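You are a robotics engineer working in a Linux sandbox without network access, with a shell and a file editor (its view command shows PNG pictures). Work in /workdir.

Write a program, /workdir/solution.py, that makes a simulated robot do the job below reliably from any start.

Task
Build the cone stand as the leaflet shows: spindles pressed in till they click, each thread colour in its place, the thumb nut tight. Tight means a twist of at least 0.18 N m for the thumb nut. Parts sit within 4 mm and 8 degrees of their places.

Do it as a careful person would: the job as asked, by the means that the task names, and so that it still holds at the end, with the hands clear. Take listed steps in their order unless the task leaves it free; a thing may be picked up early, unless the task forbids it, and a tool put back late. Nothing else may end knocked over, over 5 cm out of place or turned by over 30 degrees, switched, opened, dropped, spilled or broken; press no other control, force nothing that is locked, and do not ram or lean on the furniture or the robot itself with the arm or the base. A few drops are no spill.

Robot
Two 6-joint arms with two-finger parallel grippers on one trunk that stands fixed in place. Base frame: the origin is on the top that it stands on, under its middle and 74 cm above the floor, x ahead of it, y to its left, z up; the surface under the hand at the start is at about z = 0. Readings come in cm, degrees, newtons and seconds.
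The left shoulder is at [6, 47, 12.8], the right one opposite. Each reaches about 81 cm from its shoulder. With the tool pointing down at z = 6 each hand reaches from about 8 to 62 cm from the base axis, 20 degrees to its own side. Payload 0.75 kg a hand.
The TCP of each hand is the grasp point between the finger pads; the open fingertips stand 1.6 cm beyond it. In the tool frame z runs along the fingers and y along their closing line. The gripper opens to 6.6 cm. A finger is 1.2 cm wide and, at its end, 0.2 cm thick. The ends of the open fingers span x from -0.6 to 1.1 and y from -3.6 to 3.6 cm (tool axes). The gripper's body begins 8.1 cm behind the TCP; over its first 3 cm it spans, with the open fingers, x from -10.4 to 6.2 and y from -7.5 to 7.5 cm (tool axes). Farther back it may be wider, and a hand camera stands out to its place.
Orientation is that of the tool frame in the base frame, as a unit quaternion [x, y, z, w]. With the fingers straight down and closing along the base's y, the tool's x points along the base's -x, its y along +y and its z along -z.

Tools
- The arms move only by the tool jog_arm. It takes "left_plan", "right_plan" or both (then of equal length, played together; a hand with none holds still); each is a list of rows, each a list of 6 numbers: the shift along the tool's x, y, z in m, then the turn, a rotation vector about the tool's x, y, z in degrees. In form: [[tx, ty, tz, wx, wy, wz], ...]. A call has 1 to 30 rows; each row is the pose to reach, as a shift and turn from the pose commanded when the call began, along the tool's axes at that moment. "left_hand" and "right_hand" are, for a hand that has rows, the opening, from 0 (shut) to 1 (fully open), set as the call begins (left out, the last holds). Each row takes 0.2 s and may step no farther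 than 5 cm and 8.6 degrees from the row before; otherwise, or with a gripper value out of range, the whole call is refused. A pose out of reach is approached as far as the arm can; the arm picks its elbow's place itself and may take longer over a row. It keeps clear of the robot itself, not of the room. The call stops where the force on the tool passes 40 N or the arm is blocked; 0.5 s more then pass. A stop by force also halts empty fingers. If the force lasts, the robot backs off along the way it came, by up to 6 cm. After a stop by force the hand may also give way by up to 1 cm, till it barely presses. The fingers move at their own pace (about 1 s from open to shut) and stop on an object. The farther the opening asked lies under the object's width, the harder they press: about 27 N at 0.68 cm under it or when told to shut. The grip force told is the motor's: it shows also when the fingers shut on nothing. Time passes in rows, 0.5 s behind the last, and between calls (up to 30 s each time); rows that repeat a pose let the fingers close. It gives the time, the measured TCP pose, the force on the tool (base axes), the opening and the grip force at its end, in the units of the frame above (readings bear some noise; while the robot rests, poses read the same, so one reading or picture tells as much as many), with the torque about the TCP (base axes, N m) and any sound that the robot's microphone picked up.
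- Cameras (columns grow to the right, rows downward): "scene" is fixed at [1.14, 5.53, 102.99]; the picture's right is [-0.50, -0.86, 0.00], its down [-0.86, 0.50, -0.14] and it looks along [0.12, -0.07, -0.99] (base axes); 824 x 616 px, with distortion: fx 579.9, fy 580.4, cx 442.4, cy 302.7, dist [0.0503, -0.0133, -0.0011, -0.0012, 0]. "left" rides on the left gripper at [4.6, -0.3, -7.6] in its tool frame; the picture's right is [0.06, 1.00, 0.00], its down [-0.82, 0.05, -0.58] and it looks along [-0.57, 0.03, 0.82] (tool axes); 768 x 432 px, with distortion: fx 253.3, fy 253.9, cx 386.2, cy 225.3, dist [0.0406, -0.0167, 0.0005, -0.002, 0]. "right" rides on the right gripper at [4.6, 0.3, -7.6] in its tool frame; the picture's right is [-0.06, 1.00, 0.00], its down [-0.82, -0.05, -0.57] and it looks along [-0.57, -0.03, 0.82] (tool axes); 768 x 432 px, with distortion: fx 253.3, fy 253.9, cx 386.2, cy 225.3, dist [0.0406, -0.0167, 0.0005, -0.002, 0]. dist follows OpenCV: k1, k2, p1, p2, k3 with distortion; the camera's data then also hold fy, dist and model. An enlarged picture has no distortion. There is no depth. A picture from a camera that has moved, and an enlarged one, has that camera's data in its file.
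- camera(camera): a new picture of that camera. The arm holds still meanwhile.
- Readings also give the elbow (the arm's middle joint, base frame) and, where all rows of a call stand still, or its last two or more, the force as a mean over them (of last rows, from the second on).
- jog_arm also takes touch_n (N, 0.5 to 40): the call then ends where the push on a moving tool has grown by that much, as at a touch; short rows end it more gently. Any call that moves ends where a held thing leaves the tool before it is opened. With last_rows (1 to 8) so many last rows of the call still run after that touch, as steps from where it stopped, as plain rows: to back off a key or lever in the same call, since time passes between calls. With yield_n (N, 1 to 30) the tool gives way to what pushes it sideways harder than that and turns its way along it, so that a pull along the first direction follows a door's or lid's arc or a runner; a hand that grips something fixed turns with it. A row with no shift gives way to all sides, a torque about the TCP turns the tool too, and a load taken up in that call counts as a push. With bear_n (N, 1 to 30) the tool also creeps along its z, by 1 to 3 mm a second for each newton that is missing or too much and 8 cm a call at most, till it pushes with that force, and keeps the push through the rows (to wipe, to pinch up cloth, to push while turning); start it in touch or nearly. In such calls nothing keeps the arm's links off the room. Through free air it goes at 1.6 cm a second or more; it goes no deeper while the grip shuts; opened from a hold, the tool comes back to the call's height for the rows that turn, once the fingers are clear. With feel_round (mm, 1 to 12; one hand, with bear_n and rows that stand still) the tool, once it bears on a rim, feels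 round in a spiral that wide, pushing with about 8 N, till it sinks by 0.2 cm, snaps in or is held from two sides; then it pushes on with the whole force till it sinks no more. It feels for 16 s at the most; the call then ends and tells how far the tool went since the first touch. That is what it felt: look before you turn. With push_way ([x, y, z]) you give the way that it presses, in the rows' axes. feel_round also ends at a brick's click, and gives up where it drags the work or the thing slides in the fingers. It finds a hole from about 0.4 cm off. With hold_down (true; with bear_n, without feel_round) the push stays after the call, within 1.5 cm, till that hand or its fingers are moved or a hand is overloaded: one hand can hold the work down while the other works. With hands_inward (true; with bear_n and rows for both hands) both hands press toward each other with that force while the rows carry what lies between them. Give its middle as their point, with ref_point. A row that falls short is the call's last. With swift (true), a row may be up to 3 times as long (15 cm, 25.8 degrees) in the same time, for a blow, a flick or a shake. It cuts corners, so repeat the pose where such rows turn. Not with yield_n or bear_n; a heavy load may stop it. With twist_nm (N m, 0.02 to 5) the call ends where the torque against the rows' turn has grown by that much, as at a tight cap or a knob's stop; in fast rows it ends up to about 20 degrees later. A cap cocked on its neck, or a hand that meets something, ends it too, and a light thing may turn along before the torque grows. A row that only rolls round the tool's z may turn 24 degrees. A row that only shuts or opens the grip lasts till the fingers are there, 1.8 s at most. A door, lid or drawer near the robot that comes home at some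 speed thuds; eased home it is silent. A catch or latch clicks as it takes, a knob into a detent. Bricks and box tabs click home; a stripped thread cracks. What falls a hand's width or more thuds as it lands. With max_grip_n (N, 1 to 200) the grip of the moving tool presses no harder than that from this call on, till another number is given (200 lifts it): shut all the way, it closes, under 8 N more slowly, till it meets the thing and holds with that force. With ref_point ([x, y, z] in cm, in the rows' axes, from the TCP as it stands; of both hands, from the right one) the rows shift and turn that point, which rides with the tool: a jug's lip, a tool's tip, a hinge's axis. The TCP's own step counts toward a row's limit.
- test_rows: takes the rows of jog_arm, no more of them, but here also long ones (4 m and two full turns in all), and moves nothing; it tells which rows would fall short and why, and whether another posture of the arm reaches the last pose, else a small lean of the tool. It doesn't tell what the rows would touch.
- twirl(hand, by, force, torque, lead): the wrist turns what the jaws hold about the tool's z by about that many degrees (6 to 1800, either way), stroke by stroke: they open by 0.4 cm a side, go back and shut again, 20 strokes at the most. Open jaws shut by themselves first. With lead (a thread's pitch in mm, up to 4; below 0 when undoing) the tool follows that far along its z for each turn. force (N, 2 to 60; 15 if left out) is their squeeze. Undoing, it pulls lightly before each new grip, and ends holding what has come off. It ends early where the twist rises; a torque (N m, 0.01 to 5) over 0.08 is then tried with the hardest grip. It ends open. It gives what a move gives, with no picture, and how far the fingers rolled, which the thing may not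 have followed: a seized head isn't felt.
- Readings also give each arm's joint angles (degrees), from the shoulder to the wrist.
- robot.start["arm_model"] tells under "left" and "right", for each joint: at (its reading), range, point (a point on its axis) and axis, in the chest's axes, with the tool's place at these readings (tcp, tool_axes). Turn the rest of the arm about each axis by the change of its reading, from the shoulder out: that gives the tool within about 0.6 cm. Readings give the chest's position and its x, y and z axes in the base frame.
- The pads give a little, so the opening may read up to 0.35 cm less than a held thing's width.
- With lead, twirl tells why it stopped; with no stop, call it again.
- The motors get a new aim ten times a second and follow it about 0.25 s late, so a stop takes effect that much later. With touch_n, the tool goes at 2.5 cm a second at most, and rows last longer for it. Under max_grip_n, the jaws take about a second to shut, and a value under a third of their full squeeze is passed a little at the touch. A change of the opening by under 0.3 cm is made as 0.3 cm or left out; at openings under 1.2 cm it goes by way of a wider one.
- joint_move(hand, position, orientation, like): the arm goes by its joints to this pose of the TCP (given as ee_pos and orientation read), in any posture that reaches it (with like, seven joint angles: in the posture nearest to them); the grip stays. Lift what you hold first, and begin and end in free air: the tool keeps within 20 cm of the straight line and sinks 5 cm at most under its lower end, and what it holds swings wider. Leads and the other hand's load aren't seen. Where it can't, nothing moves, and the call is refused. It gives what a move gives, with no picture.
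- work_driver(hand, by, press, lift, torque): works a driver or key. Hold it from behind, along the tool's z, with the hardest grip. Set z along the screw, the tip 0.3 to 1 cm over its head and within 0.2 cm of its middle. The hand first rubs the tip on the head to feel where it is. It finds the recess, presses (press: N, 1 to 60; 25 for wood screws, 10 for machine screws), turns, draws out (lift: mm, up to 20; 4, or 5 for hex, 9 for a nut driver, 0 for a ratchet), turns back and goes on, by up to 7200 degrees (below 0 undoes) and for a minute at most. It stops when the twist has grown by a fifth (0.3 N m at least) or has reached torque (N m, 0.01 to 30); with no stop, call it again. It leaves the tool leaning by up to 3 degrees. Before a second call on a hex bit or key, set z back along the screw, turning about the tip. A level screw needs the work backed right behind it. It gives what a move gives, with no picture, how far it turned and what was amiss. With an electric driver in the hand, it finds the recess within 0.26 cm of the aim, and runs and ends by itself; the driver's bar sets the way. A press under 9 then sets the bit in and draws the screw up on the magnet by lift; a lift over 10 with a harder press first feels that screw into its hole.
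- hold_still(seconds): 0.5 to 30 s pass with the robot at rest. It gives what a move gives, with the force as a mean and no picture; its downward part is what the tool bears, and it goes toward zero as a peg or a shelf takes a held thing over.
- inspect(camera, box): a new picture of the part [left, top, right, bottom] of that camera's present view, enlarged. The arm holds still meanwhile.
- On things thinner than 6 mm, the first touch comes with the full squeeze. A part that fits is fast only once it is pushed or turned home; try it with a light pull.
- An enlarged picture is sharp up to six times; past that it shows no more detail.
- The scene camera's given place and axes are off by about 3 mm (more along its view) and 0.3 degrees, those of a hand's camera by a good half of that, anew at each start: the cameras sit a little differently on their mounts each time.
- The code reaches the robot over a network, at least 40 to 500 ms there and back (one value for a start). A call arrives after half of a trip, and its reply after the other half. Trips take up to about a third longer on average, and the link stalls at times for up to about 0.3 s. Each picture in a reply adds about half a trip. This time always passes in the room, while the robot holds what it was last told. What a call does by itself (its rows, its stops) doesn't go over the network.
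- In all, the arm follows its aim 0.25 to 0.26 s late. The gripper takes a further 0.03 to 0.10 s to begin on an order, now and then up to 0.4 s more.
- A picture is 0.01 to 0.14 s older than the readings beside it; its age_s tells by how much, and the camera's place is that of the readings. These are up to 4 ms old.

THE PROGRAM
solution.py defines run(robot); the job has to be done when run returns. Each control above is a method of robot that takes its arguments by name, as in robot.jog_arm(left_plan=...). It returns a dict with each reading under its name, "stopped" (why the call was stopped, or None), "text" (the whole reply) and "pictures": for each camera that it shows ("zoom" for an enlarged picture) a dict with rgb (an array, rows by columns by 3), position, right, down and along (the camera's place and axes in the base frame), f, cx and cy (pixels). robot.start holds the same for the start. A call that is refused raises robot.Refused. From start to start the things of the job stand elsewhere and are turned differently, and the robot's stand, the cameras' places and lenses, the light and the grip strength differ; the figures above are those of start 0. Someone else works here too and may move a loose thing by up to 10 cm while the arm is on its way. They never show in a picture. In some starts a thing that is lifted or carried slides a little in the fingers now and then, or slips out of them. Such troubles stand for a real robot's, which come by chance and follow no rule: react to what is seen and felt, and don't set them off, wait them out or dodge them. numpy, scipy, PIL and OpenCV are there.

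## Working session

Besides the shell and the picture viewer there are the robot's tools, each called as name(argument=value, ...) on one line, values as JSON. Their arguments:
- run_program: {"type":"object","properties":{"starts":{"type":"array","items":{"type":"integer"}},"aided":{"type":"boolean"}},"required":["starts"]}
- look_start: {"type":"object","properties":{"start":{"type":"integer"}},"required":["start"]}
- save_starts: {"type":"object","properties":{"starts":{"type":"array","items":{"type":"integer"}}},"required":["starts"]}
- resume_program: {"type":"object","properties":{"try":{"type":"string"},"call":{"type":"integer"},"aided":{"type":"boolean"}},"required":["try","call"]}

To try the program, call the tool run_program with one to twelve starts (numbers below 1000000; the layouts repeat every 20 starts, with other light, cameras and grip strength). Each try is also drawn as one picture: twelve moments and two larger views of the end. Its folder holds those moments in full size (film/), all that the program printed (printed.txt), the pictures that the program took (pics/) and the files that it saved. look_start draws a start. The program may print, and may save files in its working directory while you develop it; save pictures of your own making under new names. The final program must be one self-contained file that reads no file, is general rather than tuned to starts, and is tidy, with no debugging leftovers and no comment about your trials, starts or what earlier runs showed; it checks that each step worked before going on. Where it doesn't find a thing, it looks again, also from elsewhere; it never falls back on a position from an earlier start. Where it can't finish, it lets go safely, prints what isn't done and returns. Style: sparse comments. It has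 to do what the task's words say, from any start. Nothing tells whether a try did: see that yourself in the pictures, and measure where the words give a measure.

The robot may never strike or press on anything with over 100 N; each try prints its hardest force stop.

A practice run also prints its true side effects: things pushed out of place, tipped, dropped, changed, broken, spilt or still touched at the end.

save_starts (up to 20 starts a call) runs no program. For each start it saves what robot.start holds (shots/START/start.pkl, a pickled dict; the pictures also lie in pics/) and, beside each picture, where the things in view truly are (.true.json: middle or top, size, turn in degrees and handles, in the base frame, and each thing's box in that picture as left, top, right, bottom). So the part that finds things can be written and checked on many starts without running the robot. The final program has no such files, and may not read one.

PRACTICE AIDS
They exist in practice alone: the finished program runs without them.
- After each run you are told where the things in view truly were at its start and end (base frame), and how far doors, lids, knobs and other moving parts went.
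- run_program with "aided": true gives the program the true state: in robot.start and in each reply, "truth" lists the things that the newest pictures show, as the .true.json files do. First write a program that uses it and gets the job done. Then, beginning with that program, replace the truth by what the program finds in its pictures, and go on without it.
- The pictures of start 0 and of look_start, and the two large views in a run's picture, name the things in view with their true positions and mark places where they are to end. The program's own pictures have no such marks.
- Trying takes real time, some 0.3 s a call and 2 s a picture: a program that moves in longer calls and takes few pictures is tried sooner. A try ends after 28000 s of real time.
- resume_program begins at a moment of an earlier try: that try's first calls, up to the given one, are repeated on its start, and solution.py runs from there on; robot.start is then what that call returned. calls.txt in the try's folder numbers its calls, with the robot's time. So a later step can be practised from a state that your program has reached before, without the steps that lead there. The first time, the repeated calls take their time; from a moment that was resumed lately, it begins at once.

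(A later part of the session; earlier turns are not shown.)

```bash
cd /workdir; cat src/d_arm.py; cat src/h_pick.py
```

```text
# ---------------------------------------------------------------- arms

UPPER_ARM, ELBOW_BEND, FOREARM, WRIST = 30.6, 11.23, 30.0, 19.97
LOWEST = np.array([-76, -100, 20, -165, 14, -170])  # the waist stops short of the robot's own body
HIGHEST = np.array([76, 66, 172, 165, 121, 170])
FRICTION = np.array([0.27, 0.55, 0.45, 0.06, 0.08, 0.2])
UNFELT = np.array([0.04, 0.05, 0.06, 0.03, 0.03, 0.2])
GIVE = np.array([0, 0.19, 0.28, 0, 0, 0])  # degrees for each N m
WIDEST = 6.6
LEEWAY = 6.3  # how far the upper arm may lean out toward the wall on the right


def wrist_point(u):
    """The wrist's distance from the waist's axis and its height over the shoulder."""
    a, b = np.radians([u[1] + ELBOW_BEND, u[1] + u[2]])
    return UPPER_ARM * np.sin(a) + FOREARM * np.sin(b), UPPER_ARM * np.cos(a) + FOREARM * np.cos(b)


def fold(out, up):
    """Shoulder and elbow angles that put the wrist there."""
    bend = np.arccos(np.clip((out ** 2 + up ** 2 - UPPER_ARM ** 2 - FOREARM ** 2) / (2 * UPPER_ARM * FOREARM), -1, 1))
    rise = np.arctan2(out, up) - np.arctan2(FOREARM * np.sin(bend), UPPER_ARM + FOREARM * np.cos(bend))
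    return np.degrees(rise) - ELBOW_BEND, np.degrees(bend) + ELBOW_BEND


class Arm:
    """Keeps the joint readings u, and a model of where the tool truly is for them."""

    def __init__(self, robot, name):
        self.robot, self.name = robot, name
        self.side = 1 if name == 'left' else -1
        self.shoulder = np.add(robot.start['chest position'], (6, 47 * self.side, 0))
        self.offsets, self.shift, self.fix = np.zeros(6), np.zeros(3), np.eye(4)
        self.slack = np.zeros(6)
        self.held = self.grasp = self.width = self.pushed = None
        self.clicked = False
        self.leeway = LEEWAY if name == 'right' else 40
        self.failures = []  # postures at which something went wrong
        self.read(robot.start)
        self.lens = View(robot.start['pictures'][name])
        self.told_mount = inv(self.forward(self.u)) @ self.lens.T
        self.mount = self.told_mount.copy()
        self.home = np.array([-12 * self.side, -25, 105, 0, 85, 0.0])

    def forward(self, u):
        out, up = wrist_point(u)
        R = spin(u[0]) @ spin(u[1] + u[2], 1) @ spin(u[3]) @ spin(u[4], 1) @ spin(u[5])
        return pose(self.shoulder + put(spin(u[0]), (out, 0, up)) + WRIST * R[:3, 2], R)

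    def inverse(self, T):
        wrist = T[:3, 3] - WRIST * T[:3, 2] - self.shoulder
        waist, (shoulder, elbow) = heading_of(wrist), fold(norm(wrist[:2]), wrist[2])
        M = spin(-shoulder - elbow, 1) @ spin(-waist) @ T
        return np.array([waist, shoulder, elbow, heading_of(M[:2, 2]), angle_of(M[:3, 2], UP),
                         heading_of((-M[2, 0], M[2, 1]))])

    def tool_at(self, u):
        return pose(self.shift) @ self.forward(u + self.offsets) @ self.fix

    def joints_for(self, T):
        return self.inverse(pose(-self.shift) @ T @ inv(self.fix)) - self.offsets

    @property
    def tool(self):
        return self.tool_at(self.u)

    def elbow_room(self, u):
        return self.leeway + UPPER_ARM * np.sin(np.radians(u[:2] + self.offsets[:2])).prod()

    def reaches(self, u):
        return (u > LOWEST).all() and (u < HIGHEST).all() and u[2] + self.offsets[2] > ELBOW_BEND + 5 and self.elbow_room(u) > 0

    def strain(self, T):
        """How awkward the posture for T is; infinite out of reach."""
        u = self.joints_for(T)
        if not self.reaches(u):
            return np.inf
        spare = np.r_[np.minimum(u - LOWEST, HIGHEST - u), 2 * self.elbow_room(u)]
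        cramps = np.r_[(62 - u[2]) / 14, (35 - u[4]) / 20, 1.4 - spare / (3, 4, 8, 8, 5, 8, 3)]
        failed = sum(abs(u - other).max() < 12 for other in self.failures)
        return (np.maximum(cramps, 0) ** 2).sum() + (u[3] / 90) ** 2 + (u[5] / 120) ** 2 + 3 * failed

    def bones(self, u):
        """Points along the middle of the upper arm and the forearm."""
        a = np.radians(u[1] + ELBOW_BEND)
        elbow = UPPER_ARM * np.array([np.sin(a), 0, np.cos(a)])
        out, up = wrist_point(u)
        return self.shoulder + put(spin(u[0]), np.r_[np.linspace(elbow / 2, elbow, 4), np.linspace(elbow, (out, 0, up), 9)])

    def read(self, reply):
        self.reply = reply
        self.u = self.inverse(pose(reply[self.name + '_ee_pos'],
                                   Rotation.from_quat(reply[self.name + '_orientation']).as_matrix()))
        self.gap = reply[self.name + '_finger_gap']
        self.force, self.squeeze = np.array(reply[self.name + '_contact_force']), reply[self.name + '_grasp_force']
        self.clicked |= any(sound in reply.get('text', '') for sound in ('snap', 'click'))
        self.follow()

    def follow(self):
        if self.held:
            self.held.T = self.tool @ inv(self.grasp)

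    def aim(self, u, slack):
        """The command that brings the soft joints to rest at u, given the way each last turned."""
        return self.forward(u + np.array([0, -0.02 * wrist_point(u)[0], -0.58, 0, -0.12, 0]) + FRICTION * slack)

    def rows(self, path):
        """Rows for as much of the path as one call takes, and the way each joint has last turned at its postures."""
        rest, slack = self.u if self.pushed is None else self.pushed, self.slack
        back = inv(self.aim(rest, slack))
        poses, slacks = [np.eye(4)], []
        for u in path:
            turning = abs(u - rest) > UNFELT
            rest, slack = np.where(turning, u, rest), np.where(turning, np.sign(u - rest), slack)
            A, B = poses[-1], back @ self.aim(rest, slack)
            count = int(max(norm((B - A)[:3, 3]) / 4.9, norm(angles(inv(A) @ B)) / 8.5)) + 1
            if len(poses) + count > 31:
                break
            poses += [between(A, B, (k + 1) / count) for k in range(count)]
            slacks.append(slack)
        return [(T[:3, 3] / 100).tolist() + angles(T).tolist() for T in poses[1:]], slacks

    def play(self, path, gap=None, touching=False, **options):
        """Runs through the joint readings of the path; says why if it was stopped.

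        A touching tool may end short of the path's end, and the next move sets out from that end.
        """
        if gap is not None:
            options[self.name + '_hand'] = float(np.clip(gap / WIDEST, 0, 1))
        while len(path):
            rows, slacks = self.rows(path)
            part, path = np.split(np.array(path), [len(slacks)])
            before = self.u, self.slack  #dev
            try:
                self.read(self.robot.jog_arm(**{self.name + '_plan': rows}, **options))
            except self.robot.Refused as error:
                raise Trouble('a move was refused: %s' % error)
            DEV.keep('moves', (self.name, before, part, slacks[-1], self.u, options, {k: v for k, v in self.reply.items() if k != 'pictures'}))  #dev
            DEV.heard(self)  #dev
            stopped = self.reply['stopped']
            self.slack = slacks[norm(part - self.u, axis=1).argmin() if stopped else -1]
            self.pushed = part[-1] if touching and not stopped else None
            if self.held and (self.gap < 0.6 or 'left the tool' in str(stopped)):
                raise self.dropped()
            if 'upper arm' in str(stopped) and self.elbow_room(self.u) < 4:
                self.leeway -= self.elbow_room(self.u) + 1.5
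            if stopped:
                return stopped

    def dropped(self):
        thing, self.held = self.held, None
        thing.T = raised(thing.T, MAT - thing.corners[:, 2].min())
        return Lost(thing)

    def paced(self, at, pace):
        """Rows along the joint path at(0..1), about pace cm apart, that ease in and out."""
        shares = np.linspace(0, 1, 41)
        poses = [self.forward(at(s)) for s in shares]
        steps = [max(norm(A[:3, 3] - B[:3, 3]), 0.5 * norm(angles(inv(A) @ B))) + 1e-6 for A, B in zip(poses, poses[1:])]
        count = int(sum(steps) / pace * 1.2) + 2
        eased = np.cumsum(np.minimum(np.minimum(np.arange(count) + 1, (count - np.arange(count)) ** 1.5 / 2), 2.5))
        eased = np.interp(eased / eased[-1] * sum(steps), np.r_[0, np.cumsum(steps)], shares)
        return [at(s) for s in eased]

    def straight(self, T, pace=1.5):
        start = self.tool
        return self.paced(lambda share: self.joints_for(between(start, T, share)), pace)

    def slide(self, T, pace=1.5, **options):
        path = self.straight(T, pace)
        if not all((u > LOWEST - 5).all() and (u < HIGHEST + 4).all() for u in path):
            raise Trouble('a straight move is out of reach')
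        return self.play(path, **options)

    def rates(self, point):
        """How a point of the tool shifts and how the tool turns for a degree of each joint."""
        T = self.tool
        moved = [self.tool_at(self.u + step) for step in 0.1 * np.eye(6)]
        return np.array([np.r_[put(M, point) - put(T, point), angles(M @ inv(T))] for M in moved]).T / 0.1

    def steered(self, T, point):
        """Readings that put a point of the tool where it is at T, if possible without the sticky waist and elbow."""
        miss = np.r_[put(T, point) - put(self.tool, point), angles(T @ inv(self.tool))]
        rates, weights = self.rates(point) * (0, 1, 0, 1, 1, 1), np.repeat((200, 1), 3)
        step = np.linalg.lstsq(rates * weights[:, None], miss * weights, rcond=None)[0]
        return self.u + step if norm((miss - rates @ step)[3:]) < 2 else self.joints_for(T)

    def trim(self, T, point, within=0.1, tries=2):
        """Brings a point of the tool onto its place at T, in height only roughly."""
        for _ in range(tries):
            miss = put(T, point) - put(self.tool, point)
            DEV.note('  trim', miss, angles(T @ inv(self.tool)))  #dev
            if norm(miss[:2]) < within and abs(miss[2]) < 0.2:
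                break
            self.play([self.steered(raised(T, -miss[2] * (abs(miss[2]) < 0.2)), point)] * 2)

    def creep(self, T, point):
        """A short step toward T that adds to the push of the steps before it."""
        start = self.u if self.pushed is None else self.pushed
        self.play([start + self.steered(T, point) - self.u] * 2, touching=True)

    def relax(self):
        if self.pushed is not None:
            self.play(np.linspace(self.pushed, self.u, 3)[1:])

    def bear(self, T, point, newtons):
        """Presses straight down with a point of the tool, which keeps its place at T but for the height."""
        u = self.joints_for(raised(T, put(self.tool, point)[2] - put(T, point)[2]))
        u = u - GIVE * newtons * np.degrees(self.rates(point)[2]) / 100
        self.play(np.linspace(self.u if self.pushed is None else self.pushed, u, 4)[1:], touching=True)

    def jaws(self, gap, **options):
        touching = self.pushed is not None
        self.play([self.pushed if touching else self.u] * 3, gap, touching, **options)

    def trust(self, view):
        """Corrects the model by the true pose of the camera in its latest view."""
        self.fix = self.fix @ inv(self.tool) @ view.T @ inv(self.mount)
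        self.follow()

    def screens(self):
        upper = pose(self.shoulder) @ spin(self.u[0]) @ spin(self.u[1] + ELBOW_BEND, 1)
        lower = upper @ pose(UPPER_ARM * UP) @ spin(self.u[2] - ELBOW_BEND, 1)
        return [(hand_solid(round(self.gap, 1)), self.tool, 0.25), (UPPER_LIMB, upper, 0), (LOWER_LIMB, lower, 0)]

    def cloud(self):
        sleeve = lathe((-3, 3), (0, 4.5), (3, 3), sides=6)
        return np.vstack([put(self.tool, hand_solid(round(self.gap)).cloud), (self.bones(self.u)[:, None] + sleeve).reshape(-1, 3)])

    @property
    def load(self):
        return self.held and (self.held.kind.solid, self.grasp)

    def look(self, points=None):
        """A picture by the hand's camera, enlarged round the points if there are any."""
        self.lens.T = self.tool @ self.mount
        frame = None if points is None else zoom_box(self.lens, points)
        if frame:
            reply = self.robot.inspect(camera=self.name, box=frame)
        else:
            reply = self.robot.camera(camera=self.name)
        DEV.truth = reply.get('truth', [])  #dev
        view = View(reply['pictures']['zoom' if frame else self.name])
        self.u = self.inverse(view.T @ inv(self.told_mount))
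        self.follow()
        view.T, view.mount, view.hand = self.tool @ self.mount, self.mount, hand_solid(round(self.gap, 1))
        return view


def zoom_box(view, points):
    uv = np.clip(view.project(points), 0, view.size)
    half = np.maximum((uv.max(0) - uv.min(0)) / 2, view.size / 9)
    half = view.size * (half / view.size).max()
    if half[0] < 0.42 * view.size[0]:
        centre = np.clip((uv.max(0) + uv.min(0)) / 2, half, view.size - half)
        return [int(v) for v in np.r_[centre - half, centre + half]]


# ---------------------------------------------------------------- grasping

PINCH = np.array([0.45, 0, 0.9])
HOVER = 5.5


class Grip:
    """A way to hold a part: the tool's pose in the part's frame."""

    def __init__(self, kind, point, width, heading, tilt, cost):
        self.T = pose(point) @ lean(heading, tilt) @ pose(-PINCH)
        self.T = raised(self.T, max(0, (0.5 if kind is NUT else 0.25) - put(self.T, FINGER)[:, 2].min()))
        self.centred = norm(point[:2]) < 1
        self.width, self.cost = width, cost + (abs(tilt) / 30) ** 1.5 + (tilt < 0)
        self.openings = {min(width + 1.3, WIDEST): 1.5, min(width + 2.2, WIDEST): 0}
        self.fits = hand_solid(round(max(self.openings), 1)).distance(self.T, kind.solid.cloud, HAND_MARGINS) > 0.15


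@lru_cache(None)
def grips(kind):
    tilts = (0, 10, 20, 28, 35, 42, 50, 57, 64, 70, -10, -20, -30, -40, -50, -60) + (78, 86, 95, -70, -80, -95) * bool(kind.flanks)
    if kind is BAR:
        spots = [((0, 0, 0.6), 2.6, 0, 0), ((-3.5, 0, 0.6), 1.3, 0, 0)]
        spots += [((-6.4, y, 0.6), 1.8, 90, abs(y) / 4) for y in (-2.8, 2.8, -6.8, 6.8)]
        found = [Grip(kind, point, width, heading + back, tilt, cost)
                 for point, width, heading, cost in spots for back in (0, 180) for tilt in tilts]
    else:
        spots = {SPINDLE: ((4.0, 1.0), (5.5, 1.0), (7.0, 1.0)), PAD: ((0.5, 5.6),), HOLDER: ((3.2, 2.8), (3.9, 2.8), (1.6, 3.4)),
                 MAST: ((13.5, 1.4), (12, 1.4), (15, 1.4), (17, 1.4)), NUT: ((1.0, 2.6),)}.get(kind, ((6.6, 4.4), (4.2, 4.8), (2.0, 5.15)))
        found = [Grip(kind, (0, 0, height), width, 0, tilt, k + 2 * (width > spots[0][1]))
                 for k, (height, width) in enumerate(spots) for tilt in tilts]
    return [grip for grip in found if grip.fits]


def floor_under(thing):
    return np.clip(thing.corners[:, 2].min(), 0, MAT)


def pick_poses(thing, grip):
    """The poses of the tool for a grip, each with the pose from which it comes."""
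    kind, floor = thing.kind, floor_under(thing)
    for end, S in product([thing.T] + [thing.T @ kind.flip] * (kind is SPINDLE and not thing.carrier), kind.spins):
        T = end @ S @ grip.T
        if T[2, 2] < -0.3 and abs(T[2, 1]) < 0.3:
            T = raised(T, np.clip(floor + 0.2 - put(T, FINGER)[:, 2].min(), 0, 0.6))
            yield T, T @ pose((0, 0, -HOVER)), raised(T, 3.5)


class Seat:
    """Where a part goes: its pose on a carrier, and how far it slides on from the mouth."""

    def __init__(self, carrier, place, entry, drops=(0.0,)):
        self.carrier, self.place, self.entry, self.drops = carrier, place, entry, drops

    @property
    def T(self):
        return self.carrier.T @ self.place

    def above(self, T, height):
        return pose(height * self.carrier.T[:3, 2]) @ T

    def height_of(self, thing):
        return (thing.T[:3, 3] - self.T[:3, 3]) @ self.carrier.T[:3, 2]


def place_poses(kind, seat, grasp, drop=0.0):
    """The seated poses of the tool, each with the poses that it passes."""
    for S in kind.spins:
        T = seat.T @ S @ grasp
        yield seat.above(T, drop), seat.above(T, seat.entry + 2), seat.above(T, drop) @ pose((0, 0, -4))


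def easiest(room, arm, options, opening, cloud, floor, limit=np.inf, margin=MARGIN):
    """The option, a list of poses, with least strain and most room: (cost, its first pose)."""
    best = limit, None
    for strain, poses in options:
        if strain >= best[0]:
            break
        clear = 9
        for T in poses:
            clear = min(clear, room.clearance(arm, arm.joints_for(T), opening, cloud, floor=floor))
            if clear < margin:
                break
        if clear >= margin and strain + 3 * max(0, 0.8 - clear) < best[0]:
            best = strain + 3 * max(0, 0.8 - clear), poses[0]
    return best


def by_strain(arm, options):
    options = [(max(arm.strain(T) for T in poses), poses) for poses in options]
    return sorted((option for option in options if option[0] < np.inf), key=lambda option: option[0])


def placing(room, arm, kind, seat, grasp, opening, cloud, limit=np.inf):
    """The best way to seat a part: (cost, the tool's seated pose, the height over it at which to let go)."""
    best = limit, None, 0
    for drop in seat.drops:
        options = by_strain(arm, place_poses(kind, seat, grasp, drop))
        cost, T = easiest(room, arm, options, opening, cloud, MAT - 0.2, best[0] - drop)
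        if T is not None:
            best = cost + drop, seat.above(T, -drop), drop
    return best


def plan(room, things, seat, limit):
    """The best way under the limit to take one of the things to the seat: its cost and (thing, arm, grip, opening, pose)."""
    kind, clouds = things[0].kind, {thing: room.cloud(but=[thing]) for thing in things}
    choices = []
    for arm, grip in product(room.arms, [grip for grip in grips(kind) if grip.cost < limit and (grip.centred or not seat.entry)]):
        places = by_strain(arm, place_poses(kind, seat, grip.T))
        for thing in things if places else ():
            picks = by_strain(arm, pick_poses(thing, grip))
            for opening, extra in grip.openings.items() if picks else ():
                choices.append((grip.cost + extra + picks[0][0] + places[0][0], thing, arm, grip, opening, picks))
    best = None
    for bound, thing, arm, grip, opening, picks in sorted(choices, key=lambda choice: choice[0]):
        if bound >= limit:
            break
        cost = grip.cost + grip.openings[opening]
        more, T = easiest(room, arm, picks, opening, clouds[thing], floor_under(thing), limit - cost, thing.margin)
        if T is not None:
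            cost += more
            more, at, _ = placing(room, arm, kind, seat, grip.T, min(grip.width + 1, WIDEST), clouds[thing], limit - cost)
            if at is not None:
                limit, best = cost + more, (thing, arm, grip, opening, T)
    return limit, best


def free_places(room, thing, R=None):
    """Seats on the mat with room for the thing, the roomiest and nearest first. It is tilted as R, else as it would rest."""
    kind, cloud = thing.kind, put(inv(room.mat.T), room.cloud(but=[thing]))
    cloud = cloud[cloud[:, 2] < 3]
    if R is None:
        R = resting(kind, (0, 0), 0, kind in (SPINDLE, MAST) or bool(kind.flanks) and thing.T[2, 2] < 0.6)
    places = []
    for yaw in [0] if kind.round and R[2, 2] > 0.999 else range(0, 360, 30):
        stance = grounded(kind, spin(yaw) @ R, (0, 0), MAT)
        half = abs(put(stance, kind.solid.corners)[:, :2]).max(0)
        for place in box(range(-12, 13, 3), range(-30, 31, 3), (0,)):
            T = pose(place) @ stance
            if (abs(place[:2]) + np.minimum(half, 4) < BOARD.solid.high[:2] - 0.5).all():
                spare = kind.solid.distance(T, cloud)
                if spare > 1.5 and not room.taken(put(room.mat.T, place + 1.5 * UP), [thing]):
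                    places.append((norm((put(room.mat.T, place) - thing.middle)[:2]) - 10 * spare, T))
    return [Seat(room.mat, T, 0) for _, T in sorted(places, key=lambda pair: pair[0])]


@contextmanager
def supposing(poses):
    present = {thing: thing.T for thing in poses}
    for thing in poses:
        thing.T = poses[thing]
    yield
    for thing in poses:
        thing.T = present[thing]


def stopover(room, thing, seat, later=()):
    """A place to which the thing can be taken now, and from which to its seat when things stand as they will later."""
    cloud, floor = room.cloud(but=[thing]), floor_under(thing)
    if all(easiest(room, arm, by_strain(arm, pick_poses(thing, grip)), min(grip.openings), cloud, floor, 20, thing.margin)[1] is None
           for grip, arm in product(grips(thing.kind), room.arms)):
        return None
    places = free_places(room, thing)
    best = 30, None
    for batch in (places[k::len(places) // 30 + 1] for k in range(len(places) // 30 + 1)):
        onward = []
        for place in batch:
            with supposing({**dict(later), thing: place.T}):
                onward.append(plan(room, [thing], seat, 12)[0])
        for k in np.argsort(np.floor(onward), kind='stable')[:sum(np.array(onward) < 12)][:12]:
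            cost, way = plan(room, [thing], batch[k], best[0] - onward[k] - 1)
            if way:
                best = cost + onward[k], batch[k]
        if best[1]:
            DEV.cost = best[0]  #dev
            return best[1]


def mast_support(view, share, T, screens):
    """How many edges speak for the mast at T. Those of the tenon, by which its ends differ, count threefold."""
    edges = edges_in(view, MAST, T, screens)
    _, (matched,) = align([(view, edges, lambda D: inv(view.T) @ T @ D[0])], [np.full(6, 0.01)], (0.1,))
    return (share - 0.4) * len(edges) + 2 * (matched[abs(edges[:, 2] - TENON + 0.5) < 0.6] - 0.4).sum()


def sight(room, view, thing, radius):
    """The pose within the radius in which the thing matches the view best: the share of its edges that do, and the pose."""
    kind, screens, reaches = thing.kind, room.screens([thing]), (0.4, 0.25, 0.12, 0.08)
    guesses, found = [thing.T], []
    if kind is MAST:
        guesses += [thing.T @ about(SHAFT / 2 * UP, spin(180, 0))]
    elif kind is SPINDLE and not thing.carrier:
        guesses += [raised(thing.T, rise) for rise in (-1.9, 1.9)]  # in a hole of the block or on its top
    elif kind.round and thing.T[2, 2] < 0.5:
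        guesses += stances(kind, thing.middle)
    if kind.round and abs(thing.T[2, 2]) < 0.5:  # one end may rest on something
        level = unit(np.cross(thing.T[:3, 2], UP))
        guesses += [about(thing.middle, pose(R=turn(pitch * level))) @ thing.T for pitch in (-15, 15)]
    for guess in guesses:
        merit, seen = spot(room, view, kind, swivelled(kind, guess, 15), radius, [thing])
        if merit > 0.4:
            for T in footings(room, view, kind, seen, put(guess, kind.solid.corners)[:, 2].min()):
                aslant, rod = 0.8 < T[2, 2] < 0.999, kind in (SPINDLE, MAST)
                for slide in np.arange(-3, 3.1, 0.6) if rod and abs(T[2, 2]) < 0.5 else (0,):
                    found.append(refine(view, kind, T @ pose(slide * UP), screens, 0.05 if rod else 0.2, 3 if aslant else 0.1, reaches))
            share, T = refine(view, kind, seen, screens, 0.4, 8, reaches)
            found += [(share - 0.15, T)] * bool(kind is not SPINDLE or T[2, 2] < 0.5)
            DEV.cands = np.array([merit, max(f[0] for f in found) if found else 0])  #dev

    def evidence(share, T):
        same_way, moved = T[:3, 2] @ thing.T[:3, 2] > 0, min(norm(put(T, kind.solid.middle) - thing.middle), 2)
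        if kind is MAST:
            return mast_support(view, share, T, screens) + (12 if radius < 3 else 4) * same_way - 2 * moved
        return (share - 0.55) * visible(view, kind, T, screens) + 0.02 * same_way - 0.01 * moved

    return max(found, key=lambda pair: evidence(*pair), default=(0, None))


def locate(room, arm, thing, radius=2.5):
    """Finds the thing again with the hand's camera."""
    near = (thing.corners[:, None] + box((-2.5, 2.5), (-2.5, 2.5), (0,))).reshape(-1, 3)
    for radius, points in ((radius, near), (13, None)):
        view = arm.look(points)
        share, T = sight(room, view, thing, radius)
        if share: DEV.note('locate', thing.name, DEV.cands, share, 'moved', (T - thing.T)[:3, 3], 'z', T[2, 3], 'tilt', angle_of(T[:3, 2], UP)); refine(view, thing.kind, T, room.screens([thing]), 0.01, 0.01, (0.08,)); DEV.shot(thing.name)  #dev
        if share > 0.5:
            thing.T = T
            return
    room.misses.append((thing.kind, thing.middle))
    raise Lost(thing)


def look_over(room, thing):
    """Finds the thing again from well above, where all of it shows."""
    for arm in sorted(room.arms, key=lambda arm: norm(arm.shoulder - thing.middle)):
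        if rise_over(room, arm, thing.middle):
            return locate(room, arm, thing, 4)


def close_on(arm, T, width, squeeze):
    """Goes in to T and shuts the fingers; whether they have met something that wide."""
    arm.slide(T @ pose((0, 0, -2.2)))
    arm.trim(T @ pose((0, 0, -2.2)), PINCH, 0.2, 1)
    arm.slide(T, 0.7)
    if arm.force[2] > 9:  # the fingertips stand on something
        T = raised(T, np.clip(put(arm.tool, PINCH)[2] - put(T, PINCH)[2] + 0.15, 0.1, 1.2))
        arm.play([arm.joints_for(raised(T, 0.3))] * 2)
    arm.trim(T, PINCH, 0.1, 3)
    DEV.note('  at', put(arm.tool, PINCH) - put(T, PINCH), 'F', arm.force)  #dev
    if norm(put(arm.tool, PINCH) - put(T, PINCH)) > 0.7:
        return False
    arm.jaws(0, max_grip_n=squeeze)
    return width - 0.8 < arm.gap < width + 0.6


def pick(room, things, seat):
    """Takes one of the things with a grip that suits the seat. Gives the arm, or None if there is no such grip."""
    if things[0].kind is MAST:
        look_over(room, things[0])
    for attempt in range(4):
        _, choice = plan(room, things, seat, 20)
        if not choice:
            return None
        thing, arm, grip, opening, T = choice
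        DEV.note('plan', thing.name, arm.name, _, opening, 'tilt', angle_of(grip.T[:3, 2], -UP), 'at', put(grip.T, PINCH), arm.joints_for(T))  #dev
        if thing.kind.solid.distance(raised(thing.T, 3.5), room.other(arm).cloud()) < 3:
            room.park(room.other(arm))
        room.travel(arm, T @ pose((0, 0, -HOVER)), opening)
        before, middle = thing.T, thing.middle
        locate(room, arm, thing)
        T = thing.T @ inv(before) @ T
        if norm(thing.middle - middle) < 1.3 and norm(angles(thing.T @ inv(before))) < 5 + 4 * attempt and arm.strain(T) < np.inf:
            break
    else:
        raise Trouble('the %s does not keep still' % thing.name)
    if not close_on(arm, T, grip.width, 12 if thing.kind is PAD else 200):
        arm.failures.append(arm.joints_for(T))
        arm.jaws(opening)
        arm.slide(T @ pose((0, 0, -HOVER)))
        raise Trouble('the fingers missed the %s' % thing.name)
    if thing.T[:3, 2] @ (T @ inv(grip.T))[:3, 2] < 0:
        thing.T = thing.T @ thing.kind.flip
    miss = put(inv(T), put(arm.tool, PINCH)) - PINCH
    DEV.note('grip', thing.name, arm.gap, grip.width, miss, arm.squeeze)  #dev
    arm.held, arm.grasp, arm.width = thing, inv(thing.T) @ T @ pose(miss * (1, 0, 1)), arm.gap
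    thing.carrier = None
    arm.slide(raised(arm.tool, 3.5), 1.0)
    return arm
```

```bash
cd /workdir; cat t54.py; cat t36.py; cat t25.py; ls runs/030_start262 | head -50; grep -n "BLOCK" src/b_kinds.py
```

```text
from t36 import *
for run,c in [a.split(':') for a in sys.argv[1:]]:
    os.environ['CALL']=c
    for c_,n,name,dropped,old,tr in cases(run):
        if c_!=int(c): continue
        t0=time.time(); room,thing,k=replay(run,c_,n,name)
        print(run[-3:],c,name,'views %d/%d'%(k,n),thing.middle.round(1),thing.T[:3,2].round(2),'old',old[old.index('['):old.index(']')+1],'%.0fs'%(time.time()-t0),flush=True)
        pickle.dump((room.things.index(thing),[t.T for t in room.things]),open('/tmp/re_%s_%s.pkl'%(run[-3:],c),'wb'))
# replays look_again on recorded pictures: t36.py RUN... ; only the first loss after each drop
from t25 import *
import time
def cases(run):
    L=open('/workdir/runs/%s/notes.txt'%run).read().split('\n'); out=[]
    for i,l in enumerate(L):
        if l.startswith('STATE lost'):
            c=int(l.split()[1][4:]); j=next((j for j in range(i,len(L)) if L[j].startswith('REFOUND')),None)
            if j is None: continue
            n=sum(x.startswith('rating') for x in L[i:j]); name=L[j][8:L[j].index('[')].strip()
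            dropped=any(x.startswith('DROPPED') or 'left the tool' in x for x in L[max(i-9,0):i])
            out.append((c,n,name,dropped,L[j],[x for x in L[j+1:j+4] if 'TRUE refound' in x]))
    return out
def replay(run,c,n,name):
    os.chdir('/workdir'); room=load(run,'lost%d'%c); room.first_scene=pickle.load(open('runs/%s/state_ready.pkl'%run,'rb'))['first']
    cand=[t for t in room.things if t.name==name and not t.carrier]
    thing=cand[0] if len(cand)==1 else None
    if thing is None:
        prev=[f for f in os.listdir('runs/'+run) if f=='state_ready.pkl']; r0=load(run,'ready')
        thing=max(cand,key=lambda t:norm(t.T-r0.things[room.things.index(t)].T))
    def looks(room_,place):
        k=0
        for cc,f,r,arm,v,tr in frames(run,lambda cc,f:cc>c):
            for a,b in zip(room.arms,r.arms): a.u,a.gap,a.fix=b.u,b.gap,b.fix
            if arm is None:
                class R:
                    @staticmethod
                    def camera(camera): return {'pictures':{'scene':pic('/workdir/runs/%s/pics/%s'%(run,f))}}
                room.robot=R; v=room.scene()
            k+=1; looks.k=k; yield v
            if k==n: return
    lib.looks_round=looks; lib.look_again(room,thing); return room,thing,looks.k
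if __name__=='__main__':
    only=os.environ.get('ONLY')
    for run in sys.argv[1:]:
        for c,n,name,dropped,old,tr in cases(run):
            if (only and only not in name) or not (dropped or os.environ.get('ALL')) or (os.environ.get('CALL') and int(os.environ['CALL'])!=c): continue
            open('/tmp/w/notes.txt','a').write('==== %s %d\n'%(run,c)); t0=time.time(); room,thing,k=replay(run,c,n,name)
            P=[(np.array(eval(x[x.index('['):x.index(']')+1])),x[x.index(']')+1:]) for x in tr]
            P=[p for p in P if all(norm(p[0]-o.middle)>1 for o in room.things if o is not thing and o.kind is thing.kind)]
            print(run[-3:],c,name,'views %d/%d'%(k,n),thing.middle.round(1),'%.2f'%thing.T[2,2],'| true',*[(p[0].tolist(),p[1][:10]) for p in P],'ERR %.1f'%min([norm(p[0]-thing.middle) for p in P],default=-1),'%.0fs'%(time.time()-t0),flush=True)
# recorded pictures of a run with the room as it then was
from t23 import *
import os,re
from dev import load as pic
NAMES={'cone stand base':BASE,'foam pad':PAD,'cone holder':HOLDER,'thread cone':CONES[0],'steel spindle':SPINDLE,'thumb nut':NUT,'square mast':MAST,'thread guide bar':BAR}
def frames(run,want=None):
    d='/workdir/runs/'+run; os.chdir('/workdir'); M=moves(run); cs=sorted(M)
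    calls=[int(l.split()[0]) for l in open(d+'/calls.txt') if l.split()[0].isdigit() and l.split()[3] in('camera','inspect')]
    files=sorted((f for f in os.listdir(d+'/pics') if f.endswith('png') and not f.startswith('000')),key=lambda f:int(f.split('_')[0]))
    S=sorted((pickle.load(open(d+'/'+f,'rb'))['calls'],f[6:-4]) for f in os.listdir(d) if f.startswith('state_'))
    for c,f in zip(calls,files):
        if c<S[0][0] or want and not want(c,f): continue
        os.chdir('/workdir'); room=load(run,[t for k,t in S if k<=c][-1]); r=M[max(k for k in cs if k<c)][-1]
        for a in room.arms: a.read(r); a.fix=np.eye(4)
        v=View(pic(d+'/pics/'+f)); arm=None
        if 'scene' in f: v.T=pose(room.scene_shift)@v.T
        else:
            arm=min(room.arms,key=lambda a:norm((a.forward(a.u)@a.told_mount-v.T)[:3,3])); arm.u=arm.inverse(v.T@inv(arm.told_mount))
            v.T,v.mount,v.hand=arm.tool@arm.mount,arm.mount,hand_solid(round(arm.gap,1))
        nxt=[k for k in cs if k>c]; tr=M[nxt[0]][-1].get('truth',[]) if nxt else []
        os.chdir('/tmp/w'); yield c,f,room,arm,v,tr
cal.pkl
calls.txt
f001_spindle_0.jpg
f002_gaugespindle_0.jpg
f002_gaugespindle_1.jpg
f003_gaugespindle_0.jpg
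f003_gaugespindle_1.jpg
f004_gaugespindle_0.jpg
f004_gaugespindle_1.jpg
f005_gaugespindle_0.jpg
f005_gaugespindle_1.jpg
f006_gaugespindle_0.jpg
f006_gaugespindle_1.jpg
f007_spindle_0.jpg
f008_gaugespindle_0.jpg
f008_gaugespindle_1.jpg
f009_gaugespindle_0.jpg
f009_gaugespindle_1.jpg
f009_gaugespindle_2.jpg
f010_gaugespindle_0.jpg
f010_gaugespindle_1.jpg
f011_gaugespindle_0.jpg
f011_gaugespindle_1.jpg
f012_spindle_0.jpg
f013_spindle_0.jpg
f014_spindle_0.jpg
f015_spindle_0.jpg
f016_spindle_0.jpg
f017_spindle_0.jpg
f018_spindle_0.jpg
f019_spindle_0.jpg
f020_spindle_0.jpg
f021_spindle_0.jpg
f022_spindle_0.jpg
f023_spindle_0.jpg
f024_spindle_0.jpg
f025_spindle_0.jpg
f026_spindle_0.jpg
f027_spindle_0.jpg
f028_spindle_0.jpg
f029_spindle_0.jpg
f030_spindle_0.jpg
f031_spindle_0.jpg
f032_spindle_0.jpg
f033_spindle_0.jpg
f034_spindle_0.jpg
f035_spindle_0.jpg
f036_spindle_0.jpg
f037_spindle_0.jpg
f038_spindle_0.jpg
56:BLOCK_HOLES = [(0, y, 0.5) for y in (-4.8, 0, 4.8)]
92:BLOCK = Kind([box((-2.75, 2.75), (-7.3, 7.3), (0, 2.4))],
94:TOPS = {BASE: MAT + PLATE, BLOCK: MAT + 2.4}
```

```bash
cd /workdir; grep -n -v "^again\|^refresh" runs/030_start262/printed.txt | cut -c1-220 | sed -n 1,400p | grep -n -i "stop\|locate\|trim\|  at\|trouble\|lost\|plan\|rating" | sed -n 20,110p
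```

```text
(no output)
```

```bash
cd /workdir; grep -v "^again\|^refresh" runs/030_start262/notes.txt | cut -c1-200 | grep -n -i "stop\|locate\|trim\|  at\|trouble\|lost\|plan\|rating\|state\|refound" | sed -n 1,120p; ls runs/030_start262/*.pkl; ls runs/030_start262/pics | wc -l
```

```text
27:STATE ready call 33 time 94.3
28:plan spindle left 0.61 3.2 tilt 20. at [0. 0. 4.] [-69.58 -25.48 152.73  -6.76  31.76   5.46]
29:locate spindle [0.8  0.97] 0.97 moved [ 0.12 -0.13 -0.01] z 1.27 tilt 0.
30:  trim [-0.35  0.03 -0.05] [-0.15 -0.06 -0.12]
31:  trim [0.32 0.   0.15] [-0.19 -0.42  0.16]
32:  trim [ 0.19 -0.09  0.27] [-0.6   0.08  0.58]
33:  trim [-0.26  0.11 -0.26] [ 0.76  1.17 -0.61]
34:  at [-0.18  0.14 -0.24] F [-1.4  0.5  0.7]
60:STATE step0 call 74 time 174.6
61:plan spindle left 0.23 3.2 tilt 10. at [0. 0. 4.] [-71.59 -10.28 137.65  -8.29  41.77  19.39]
62:locate spindle [0.82 0.96] 0.96 moved [ 0.16 -0.11 -0.05] z 1.23 tilt 0.04
63:  trim [ 0.14 -0.19  0.1 ] [-0.05 -0.3   0.3 ]
64:  trim [ 0.09 -0.04 -0.01] [ 0.13 -0.14 -0.07]
65:  at [-0.09  0.04  0.01] F [-0.9  0.6  1.3]
95:STATE step1 call 138 time 288.9
96:plan spindle left 0.42 3.2 tilt 10. at [0. 0. 4.] [-71.37  -1.1  127.45 -14.32  45.18  53.47]
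97:locate spindle [0.64 0.38] 0.38 moved [-0.23  0.55  0.  ] z 1.28 tilt 0.
98:locate spindle [0.6  0.31] 0.31 moved [ 3.36  2.99 -0.68] z 0.6 tilt 0.05
99:TROUBLE Lost('the spindle is not where it was') call 142
100:   TRUE trouble steel spindle [23.1, -10.1, 5.7] 90. 0 [1.4, 9.9]
101:   TRUE trouble steel spindle [22.8, -2.0, 5.7] 107. 4 [1.4, 10.0]
102:   TRUE trouble steel spindle [13.1, 15.8, 5.4] 87. 6 [1.1, 9.7]
103:STATE lost142 call 142 time 295.1
104:rating 0.7 [21.63 -0.78  6.84]
105:rating 0.72 [22.17 -0.44  6.85]
106:REFOUND spindle [22.17 -0.44  6.85] [-0. -0.  1.]
107:   TRUE refound steel spindle [23.1, -10.1, 5.7] 90. 0 [1.4, 9.9]
108:   TRUE refound steel spindle [22.8, -2.0, 5.7] 107. 4 [1.4, 10.0]
109:   TRUE refound steel spindle [13.1, 15.8, 5.4] 87. 6 [1.1, 9.7]
110:plan spindle left 0.02 3.2 tilt 0. at [0. 0. 4.] [-70.31  34.16  69.49  -4.44  75.3  -11.41]
111:locate spindle [] 0.16 moved [-3.56 -0.45 -2.  ] z 0.6 tilt 0.01
112:locate spindle [] 0.32 moved [ 0.6  -0.09 -0.  ] z 2.6 tilt 0.01
113:TROUBLE Lost('the spindle is not where it was') call 151
114:   TRUE trouble steel spindle [23.1, -10.1, 5.7] 90. 0 [1.4, 9.9]
115:   TRUE trouble steel spindle [22.8, -2.0, 5.7] 107. 4 [1.4, 10.0]
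116:   TRUE trouble steel spindle [13.1, 15.8, 5.4] 87. 6 [1.1, 9.7]
117:STATE lost152 call 152 time 342.6
118:rating 0.64 [21.61 -0.77  6.85]
119:rating 0.65 [12.92 39.79  0.51]
120:rating 0.65 [12.92 39.79  0.51]
121:rating 0.65 [12.92 39.79  0.51]
122:rating 0.65 [12.92 39.79  0.51]
123:rating 0.65 [12.92 39.79  0.51]
124:rating 0.65 [12.92 39.79  0.51]
125:rating 0.65 [12.92 39.79  0.51]
126:rating 0.65 [12.92 39.79  0.51]
127:REFOUND spindle [12.92 39.79  0.51] [0.7  0.72 0.  ]
128:   TRUE refound steel spindle [23.1, -10.1, 5.7] 90. 0 [1.4, 9.9]
129:   TRUE refound steel spindle [22.8, -2.0, 5.7] 107. 4 [1.4, 10.0]
130:   TRUE refound steel spindle [13.1, 15.8, 5.4] 87. 6 [1.1, 9.7]
131:stopover spindle None None
132:locate spindle [0.37 0.37 0.32 0.31 0.29 0.28] 0.36 moved [0.24 0.66 2.15] z 2.66 tilt 105.
133:locate spindle [0.62 0.91] 0.91 moved [ -3.07 -13.85   2.75] z 3.26 tilt 105.
134:plan spindle left 11.66 2.3 tilt 78. at [0. 0. 7.] [-73.73  -3.36 136.84 -19.55  54.78  56.57]
135:locate spindle [0.42 0.28] 0.12 moved [-1.13  1.24 -2.16] z 1.1 tilt 90.
136:locate spindle [0.53 0.56] 0.56 moved [ 8.56 -4.72  2.4 ] z 5.66 tilt 105.
137:plan spindle left 2.48 3.2 tilt 35. at [0. 0. 4.] [-71.58  22.84 105.79   1.45  91.63  29.03]
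138:locate spindle [0.81 0.45] 0.45 moved [ 0.45  0.84 -4.56] z 1.1 tilt 90.
139:locate spindle [0.78 0.68] 0.68 moved [ 0.97  2.19 -2.09] z 3.57 tilt 105.
140:stopover spindle None None
141:plan spindle left 6.24 3.2 tilt 42. at [0.  0.  5.5] [-66.72  20.18 110.93  -2.61  83.06  28.1 ]
142:locate spindle [0.58 0.82] 0.76 moved [-1.02 -1.56 -2.47] z 1.1 tilt 90.01
143:plan spindle left 7.44 3.2 tilt 57. at [0.  0.  5.5] [-68.15  23.48 108.28  -4.48  83.1   26.22]
144:locate spindle [0.62 0.7 ] 0.7 moved [-0.02  0.65 -0.  ] z 1.1 tilt 90.
145:  trim [-0.2   0.57 -0.84] [ 1.95  0.23 -0.17]
146:  !! left call 191 stops so far: 1, the hardest at 50 N / stopped in row 3 (left hand): the force on the tool passed its limit at 50 N (the readings are from after the stop); the commanded pose is now
147:  trim [-0.52  1.28 -2.6 ] [-0.23 -0.89 -0.53]
148:  !! left call 192 stops so far: 2, the hardest at 54 N / stopped in row 2 (left hand): the force on the tool passed its limit at 54 N (the readings are from after the stop); the commanded pose is now
149:  trim [-0.49  1.21 -2.67] [ 2.02 -0.01 -0.64]
150:  !! left call 193 stops so far: 3, the hardest at 54 N / stopped in row 2 (left hand): the force on the tool passed its limit at 49 N (the readings are from after the stop); the commanded pose is now
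151:  trim [-0.5   1.21 -2.63] [ 2.23  0.15 -0.61]
152:  !! left call 194 stops so far: 4, the hardest at 54 N / stopped in row 2 (left hand): the force on the tool passed its limit at 49 N (the readings are from after the stop); the commanded pose is now
153:  at [ 0.49 -1.2   2.64] F [ 0.7 -2.4  5.3]
154:  !! left call 195 stops so far: 4, the hardest at 54 N
155:  !! left call 196 stops so far: 4, the hardest at 54 N
156:TROUBLE Trouble('the fingers missed the spindle') call 196
157:  !! left call 197 stops so far: 4, the hardest at 54 N
158:plan spindle left 10.33 3.2 tilt 78. at [0. 0. 7.] [-63.25  12.25 119.76 -12.88  64.77  32.99]
159:  !! left call 199 stops so far: 4, the hardest at 54 N
160:locate spindle [0.43 1.  ] 1. moved [-0.14 -1.06 -0.  ] z 1.1 tilt 90.
161:  !! left call 201 stops so far: 4, the hardest at 54 N
162:  trim [-0.08 -0.04 -0.52] [ 0.3   0.05 -0.02]
163:  !! left call 202 stops so far: 4, the hardest at 54 N
164:  !! left call 203 stops so far: 5, the hardest at 56 N / stopped in row 4 (left hand): the force on the tool passed its limit at 56 N (the readings are from after the stop); the commanded pose is now
165:  trim [-0.62  0.47 -2.59] [ 0.76 -0.51  0.11]
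166:  !! left call 204 stops so far: 6, the hardest at 56 N / stopped in row 2 (left hand): the force on the tool passed its limit at 55 N (the readings are from after the stop); the commanded pose is now
167:  trim [-0.61  0.48 -2.61] [ 1.17 -0.07 -0.2 ]
168:  !! left call 205 stops so far: 7, the hardest at 56 N / stopped in row 2 (left hand): the force on the tool passed its limit at 46 N (the readings are from after the stop); the commanded pose is now
169:  trim [-0.61  0.49 -2.59] [ 1.36  0.06 -0.04]
170:  !! left call 206 stops so far: 8, the hardest at 56 N / stopped in row 2 (left hand): the force on the tool passed its limit at 52 N (the readings are from after the stop); the commanded pose is now
171:  at [ 0.61 -0.49  2.58] F [0.2 0.5 5.4]
172:  !! left call 207 stops so far: 8, the hardest at 56 N
173:  !! left call 208 stops so far: 8, the hardest at 56 N
174:TROUBLE Trouble('the fingers missed the spindle') call 208
175:  !! left call 209 stops so far: 8, the hardest at 56 N
176:plan spindle left 10.71 2.3 tilt 70. at [0.  0.  5.5] [-73.    12.72 119.44   1.95  66.1   13.87]
177:  !! left call 211 stops so far: 8, the hardest at 56 N
178:locate spindle [0.58 0.56] 0.56 moved [ 0.91 -0.25  2.4 ] z 3.5 tilt 90.
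179:plan spindle left 6.58 3.2 tilt 40. at [0. 0. 4.] [ -70.05   29.43  101.31    2.03   99.5  -154.45]
180:  !! left call 213 stops so far: 8, the hardest at 56 N
181:  !! left call 214 stops so far: 8, the hardest at 56 N
182:locate spindle [0.65 0.91] 0.91 moved [-1.56 12.26 -0.84] z 2.66 tilt 104.83
183:plan spindle left 3.57 3.2 tilt 50. at [0. 0. 4.] [-63.7   -1.74 142.97   0.62  62.61   7.42]
184:  !! left call 216 stops so far: 8, the hardest at 56 N
185:  !! left call 217 stops so far: 8, the hardest at 56 N
186:locate spindle [0.51 0.29] 0.29 moved [-1.22  0.09 -0.01] z 2.65 tilt 104.81
187:locate spindle [0.56 0.49] 0.49 moved [ 5.31 -6.56  2.55] z 5.21 tilt 119.83
188:TROUBLE Lost('the spindle is not where it was') call 219
189:   TRUE trouble steel spindle [23.1, -10.1, 5.7] 90. 0 [1.4, 9.9]
190:   TRUE trouble steel spindle [22.8, -2.1, 5.7] 106. 4 [1.4, 10.0]
191:   TRUE trouble steel spindle [12.1, 15.8, 5.4] 96. 8 [1.1, 9.7]
192:STATE lost219 call 219 time 611.
193:  !! left call 220 stops so far: 8, the hardest at 56 N
194:rating 0.63 [10.47 17.31  7.25]
195:  !! left call 222 stops so far: 8, the hardest at 56 N
196:rating 0.63 [11.36 18.66  7.25]
197:  !! left call 224 stops so far: 8, the hardest at 56 N
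198:rating 0.63 [11.36 18.66  7.25]
199:  !! left call 226 stops so far: 8, the hardest at 56 N
200:rating 0.63 [22.14 -8.94  6.85]
runs/030_start262/cal.pkl
runs/030_start262/moves.pkl
runs/030_start262/state_lost142.pkl
runs/030_start262/state_lost152.pkl
runs/030_start262/state_lost219.pkl
runs/030_start262/state_lost244.pkl
runs/030_start262/state_ready.pkl
runs/030_start262/state_step0.pkl
runs/030_start262/state_step1.pkl
230
```

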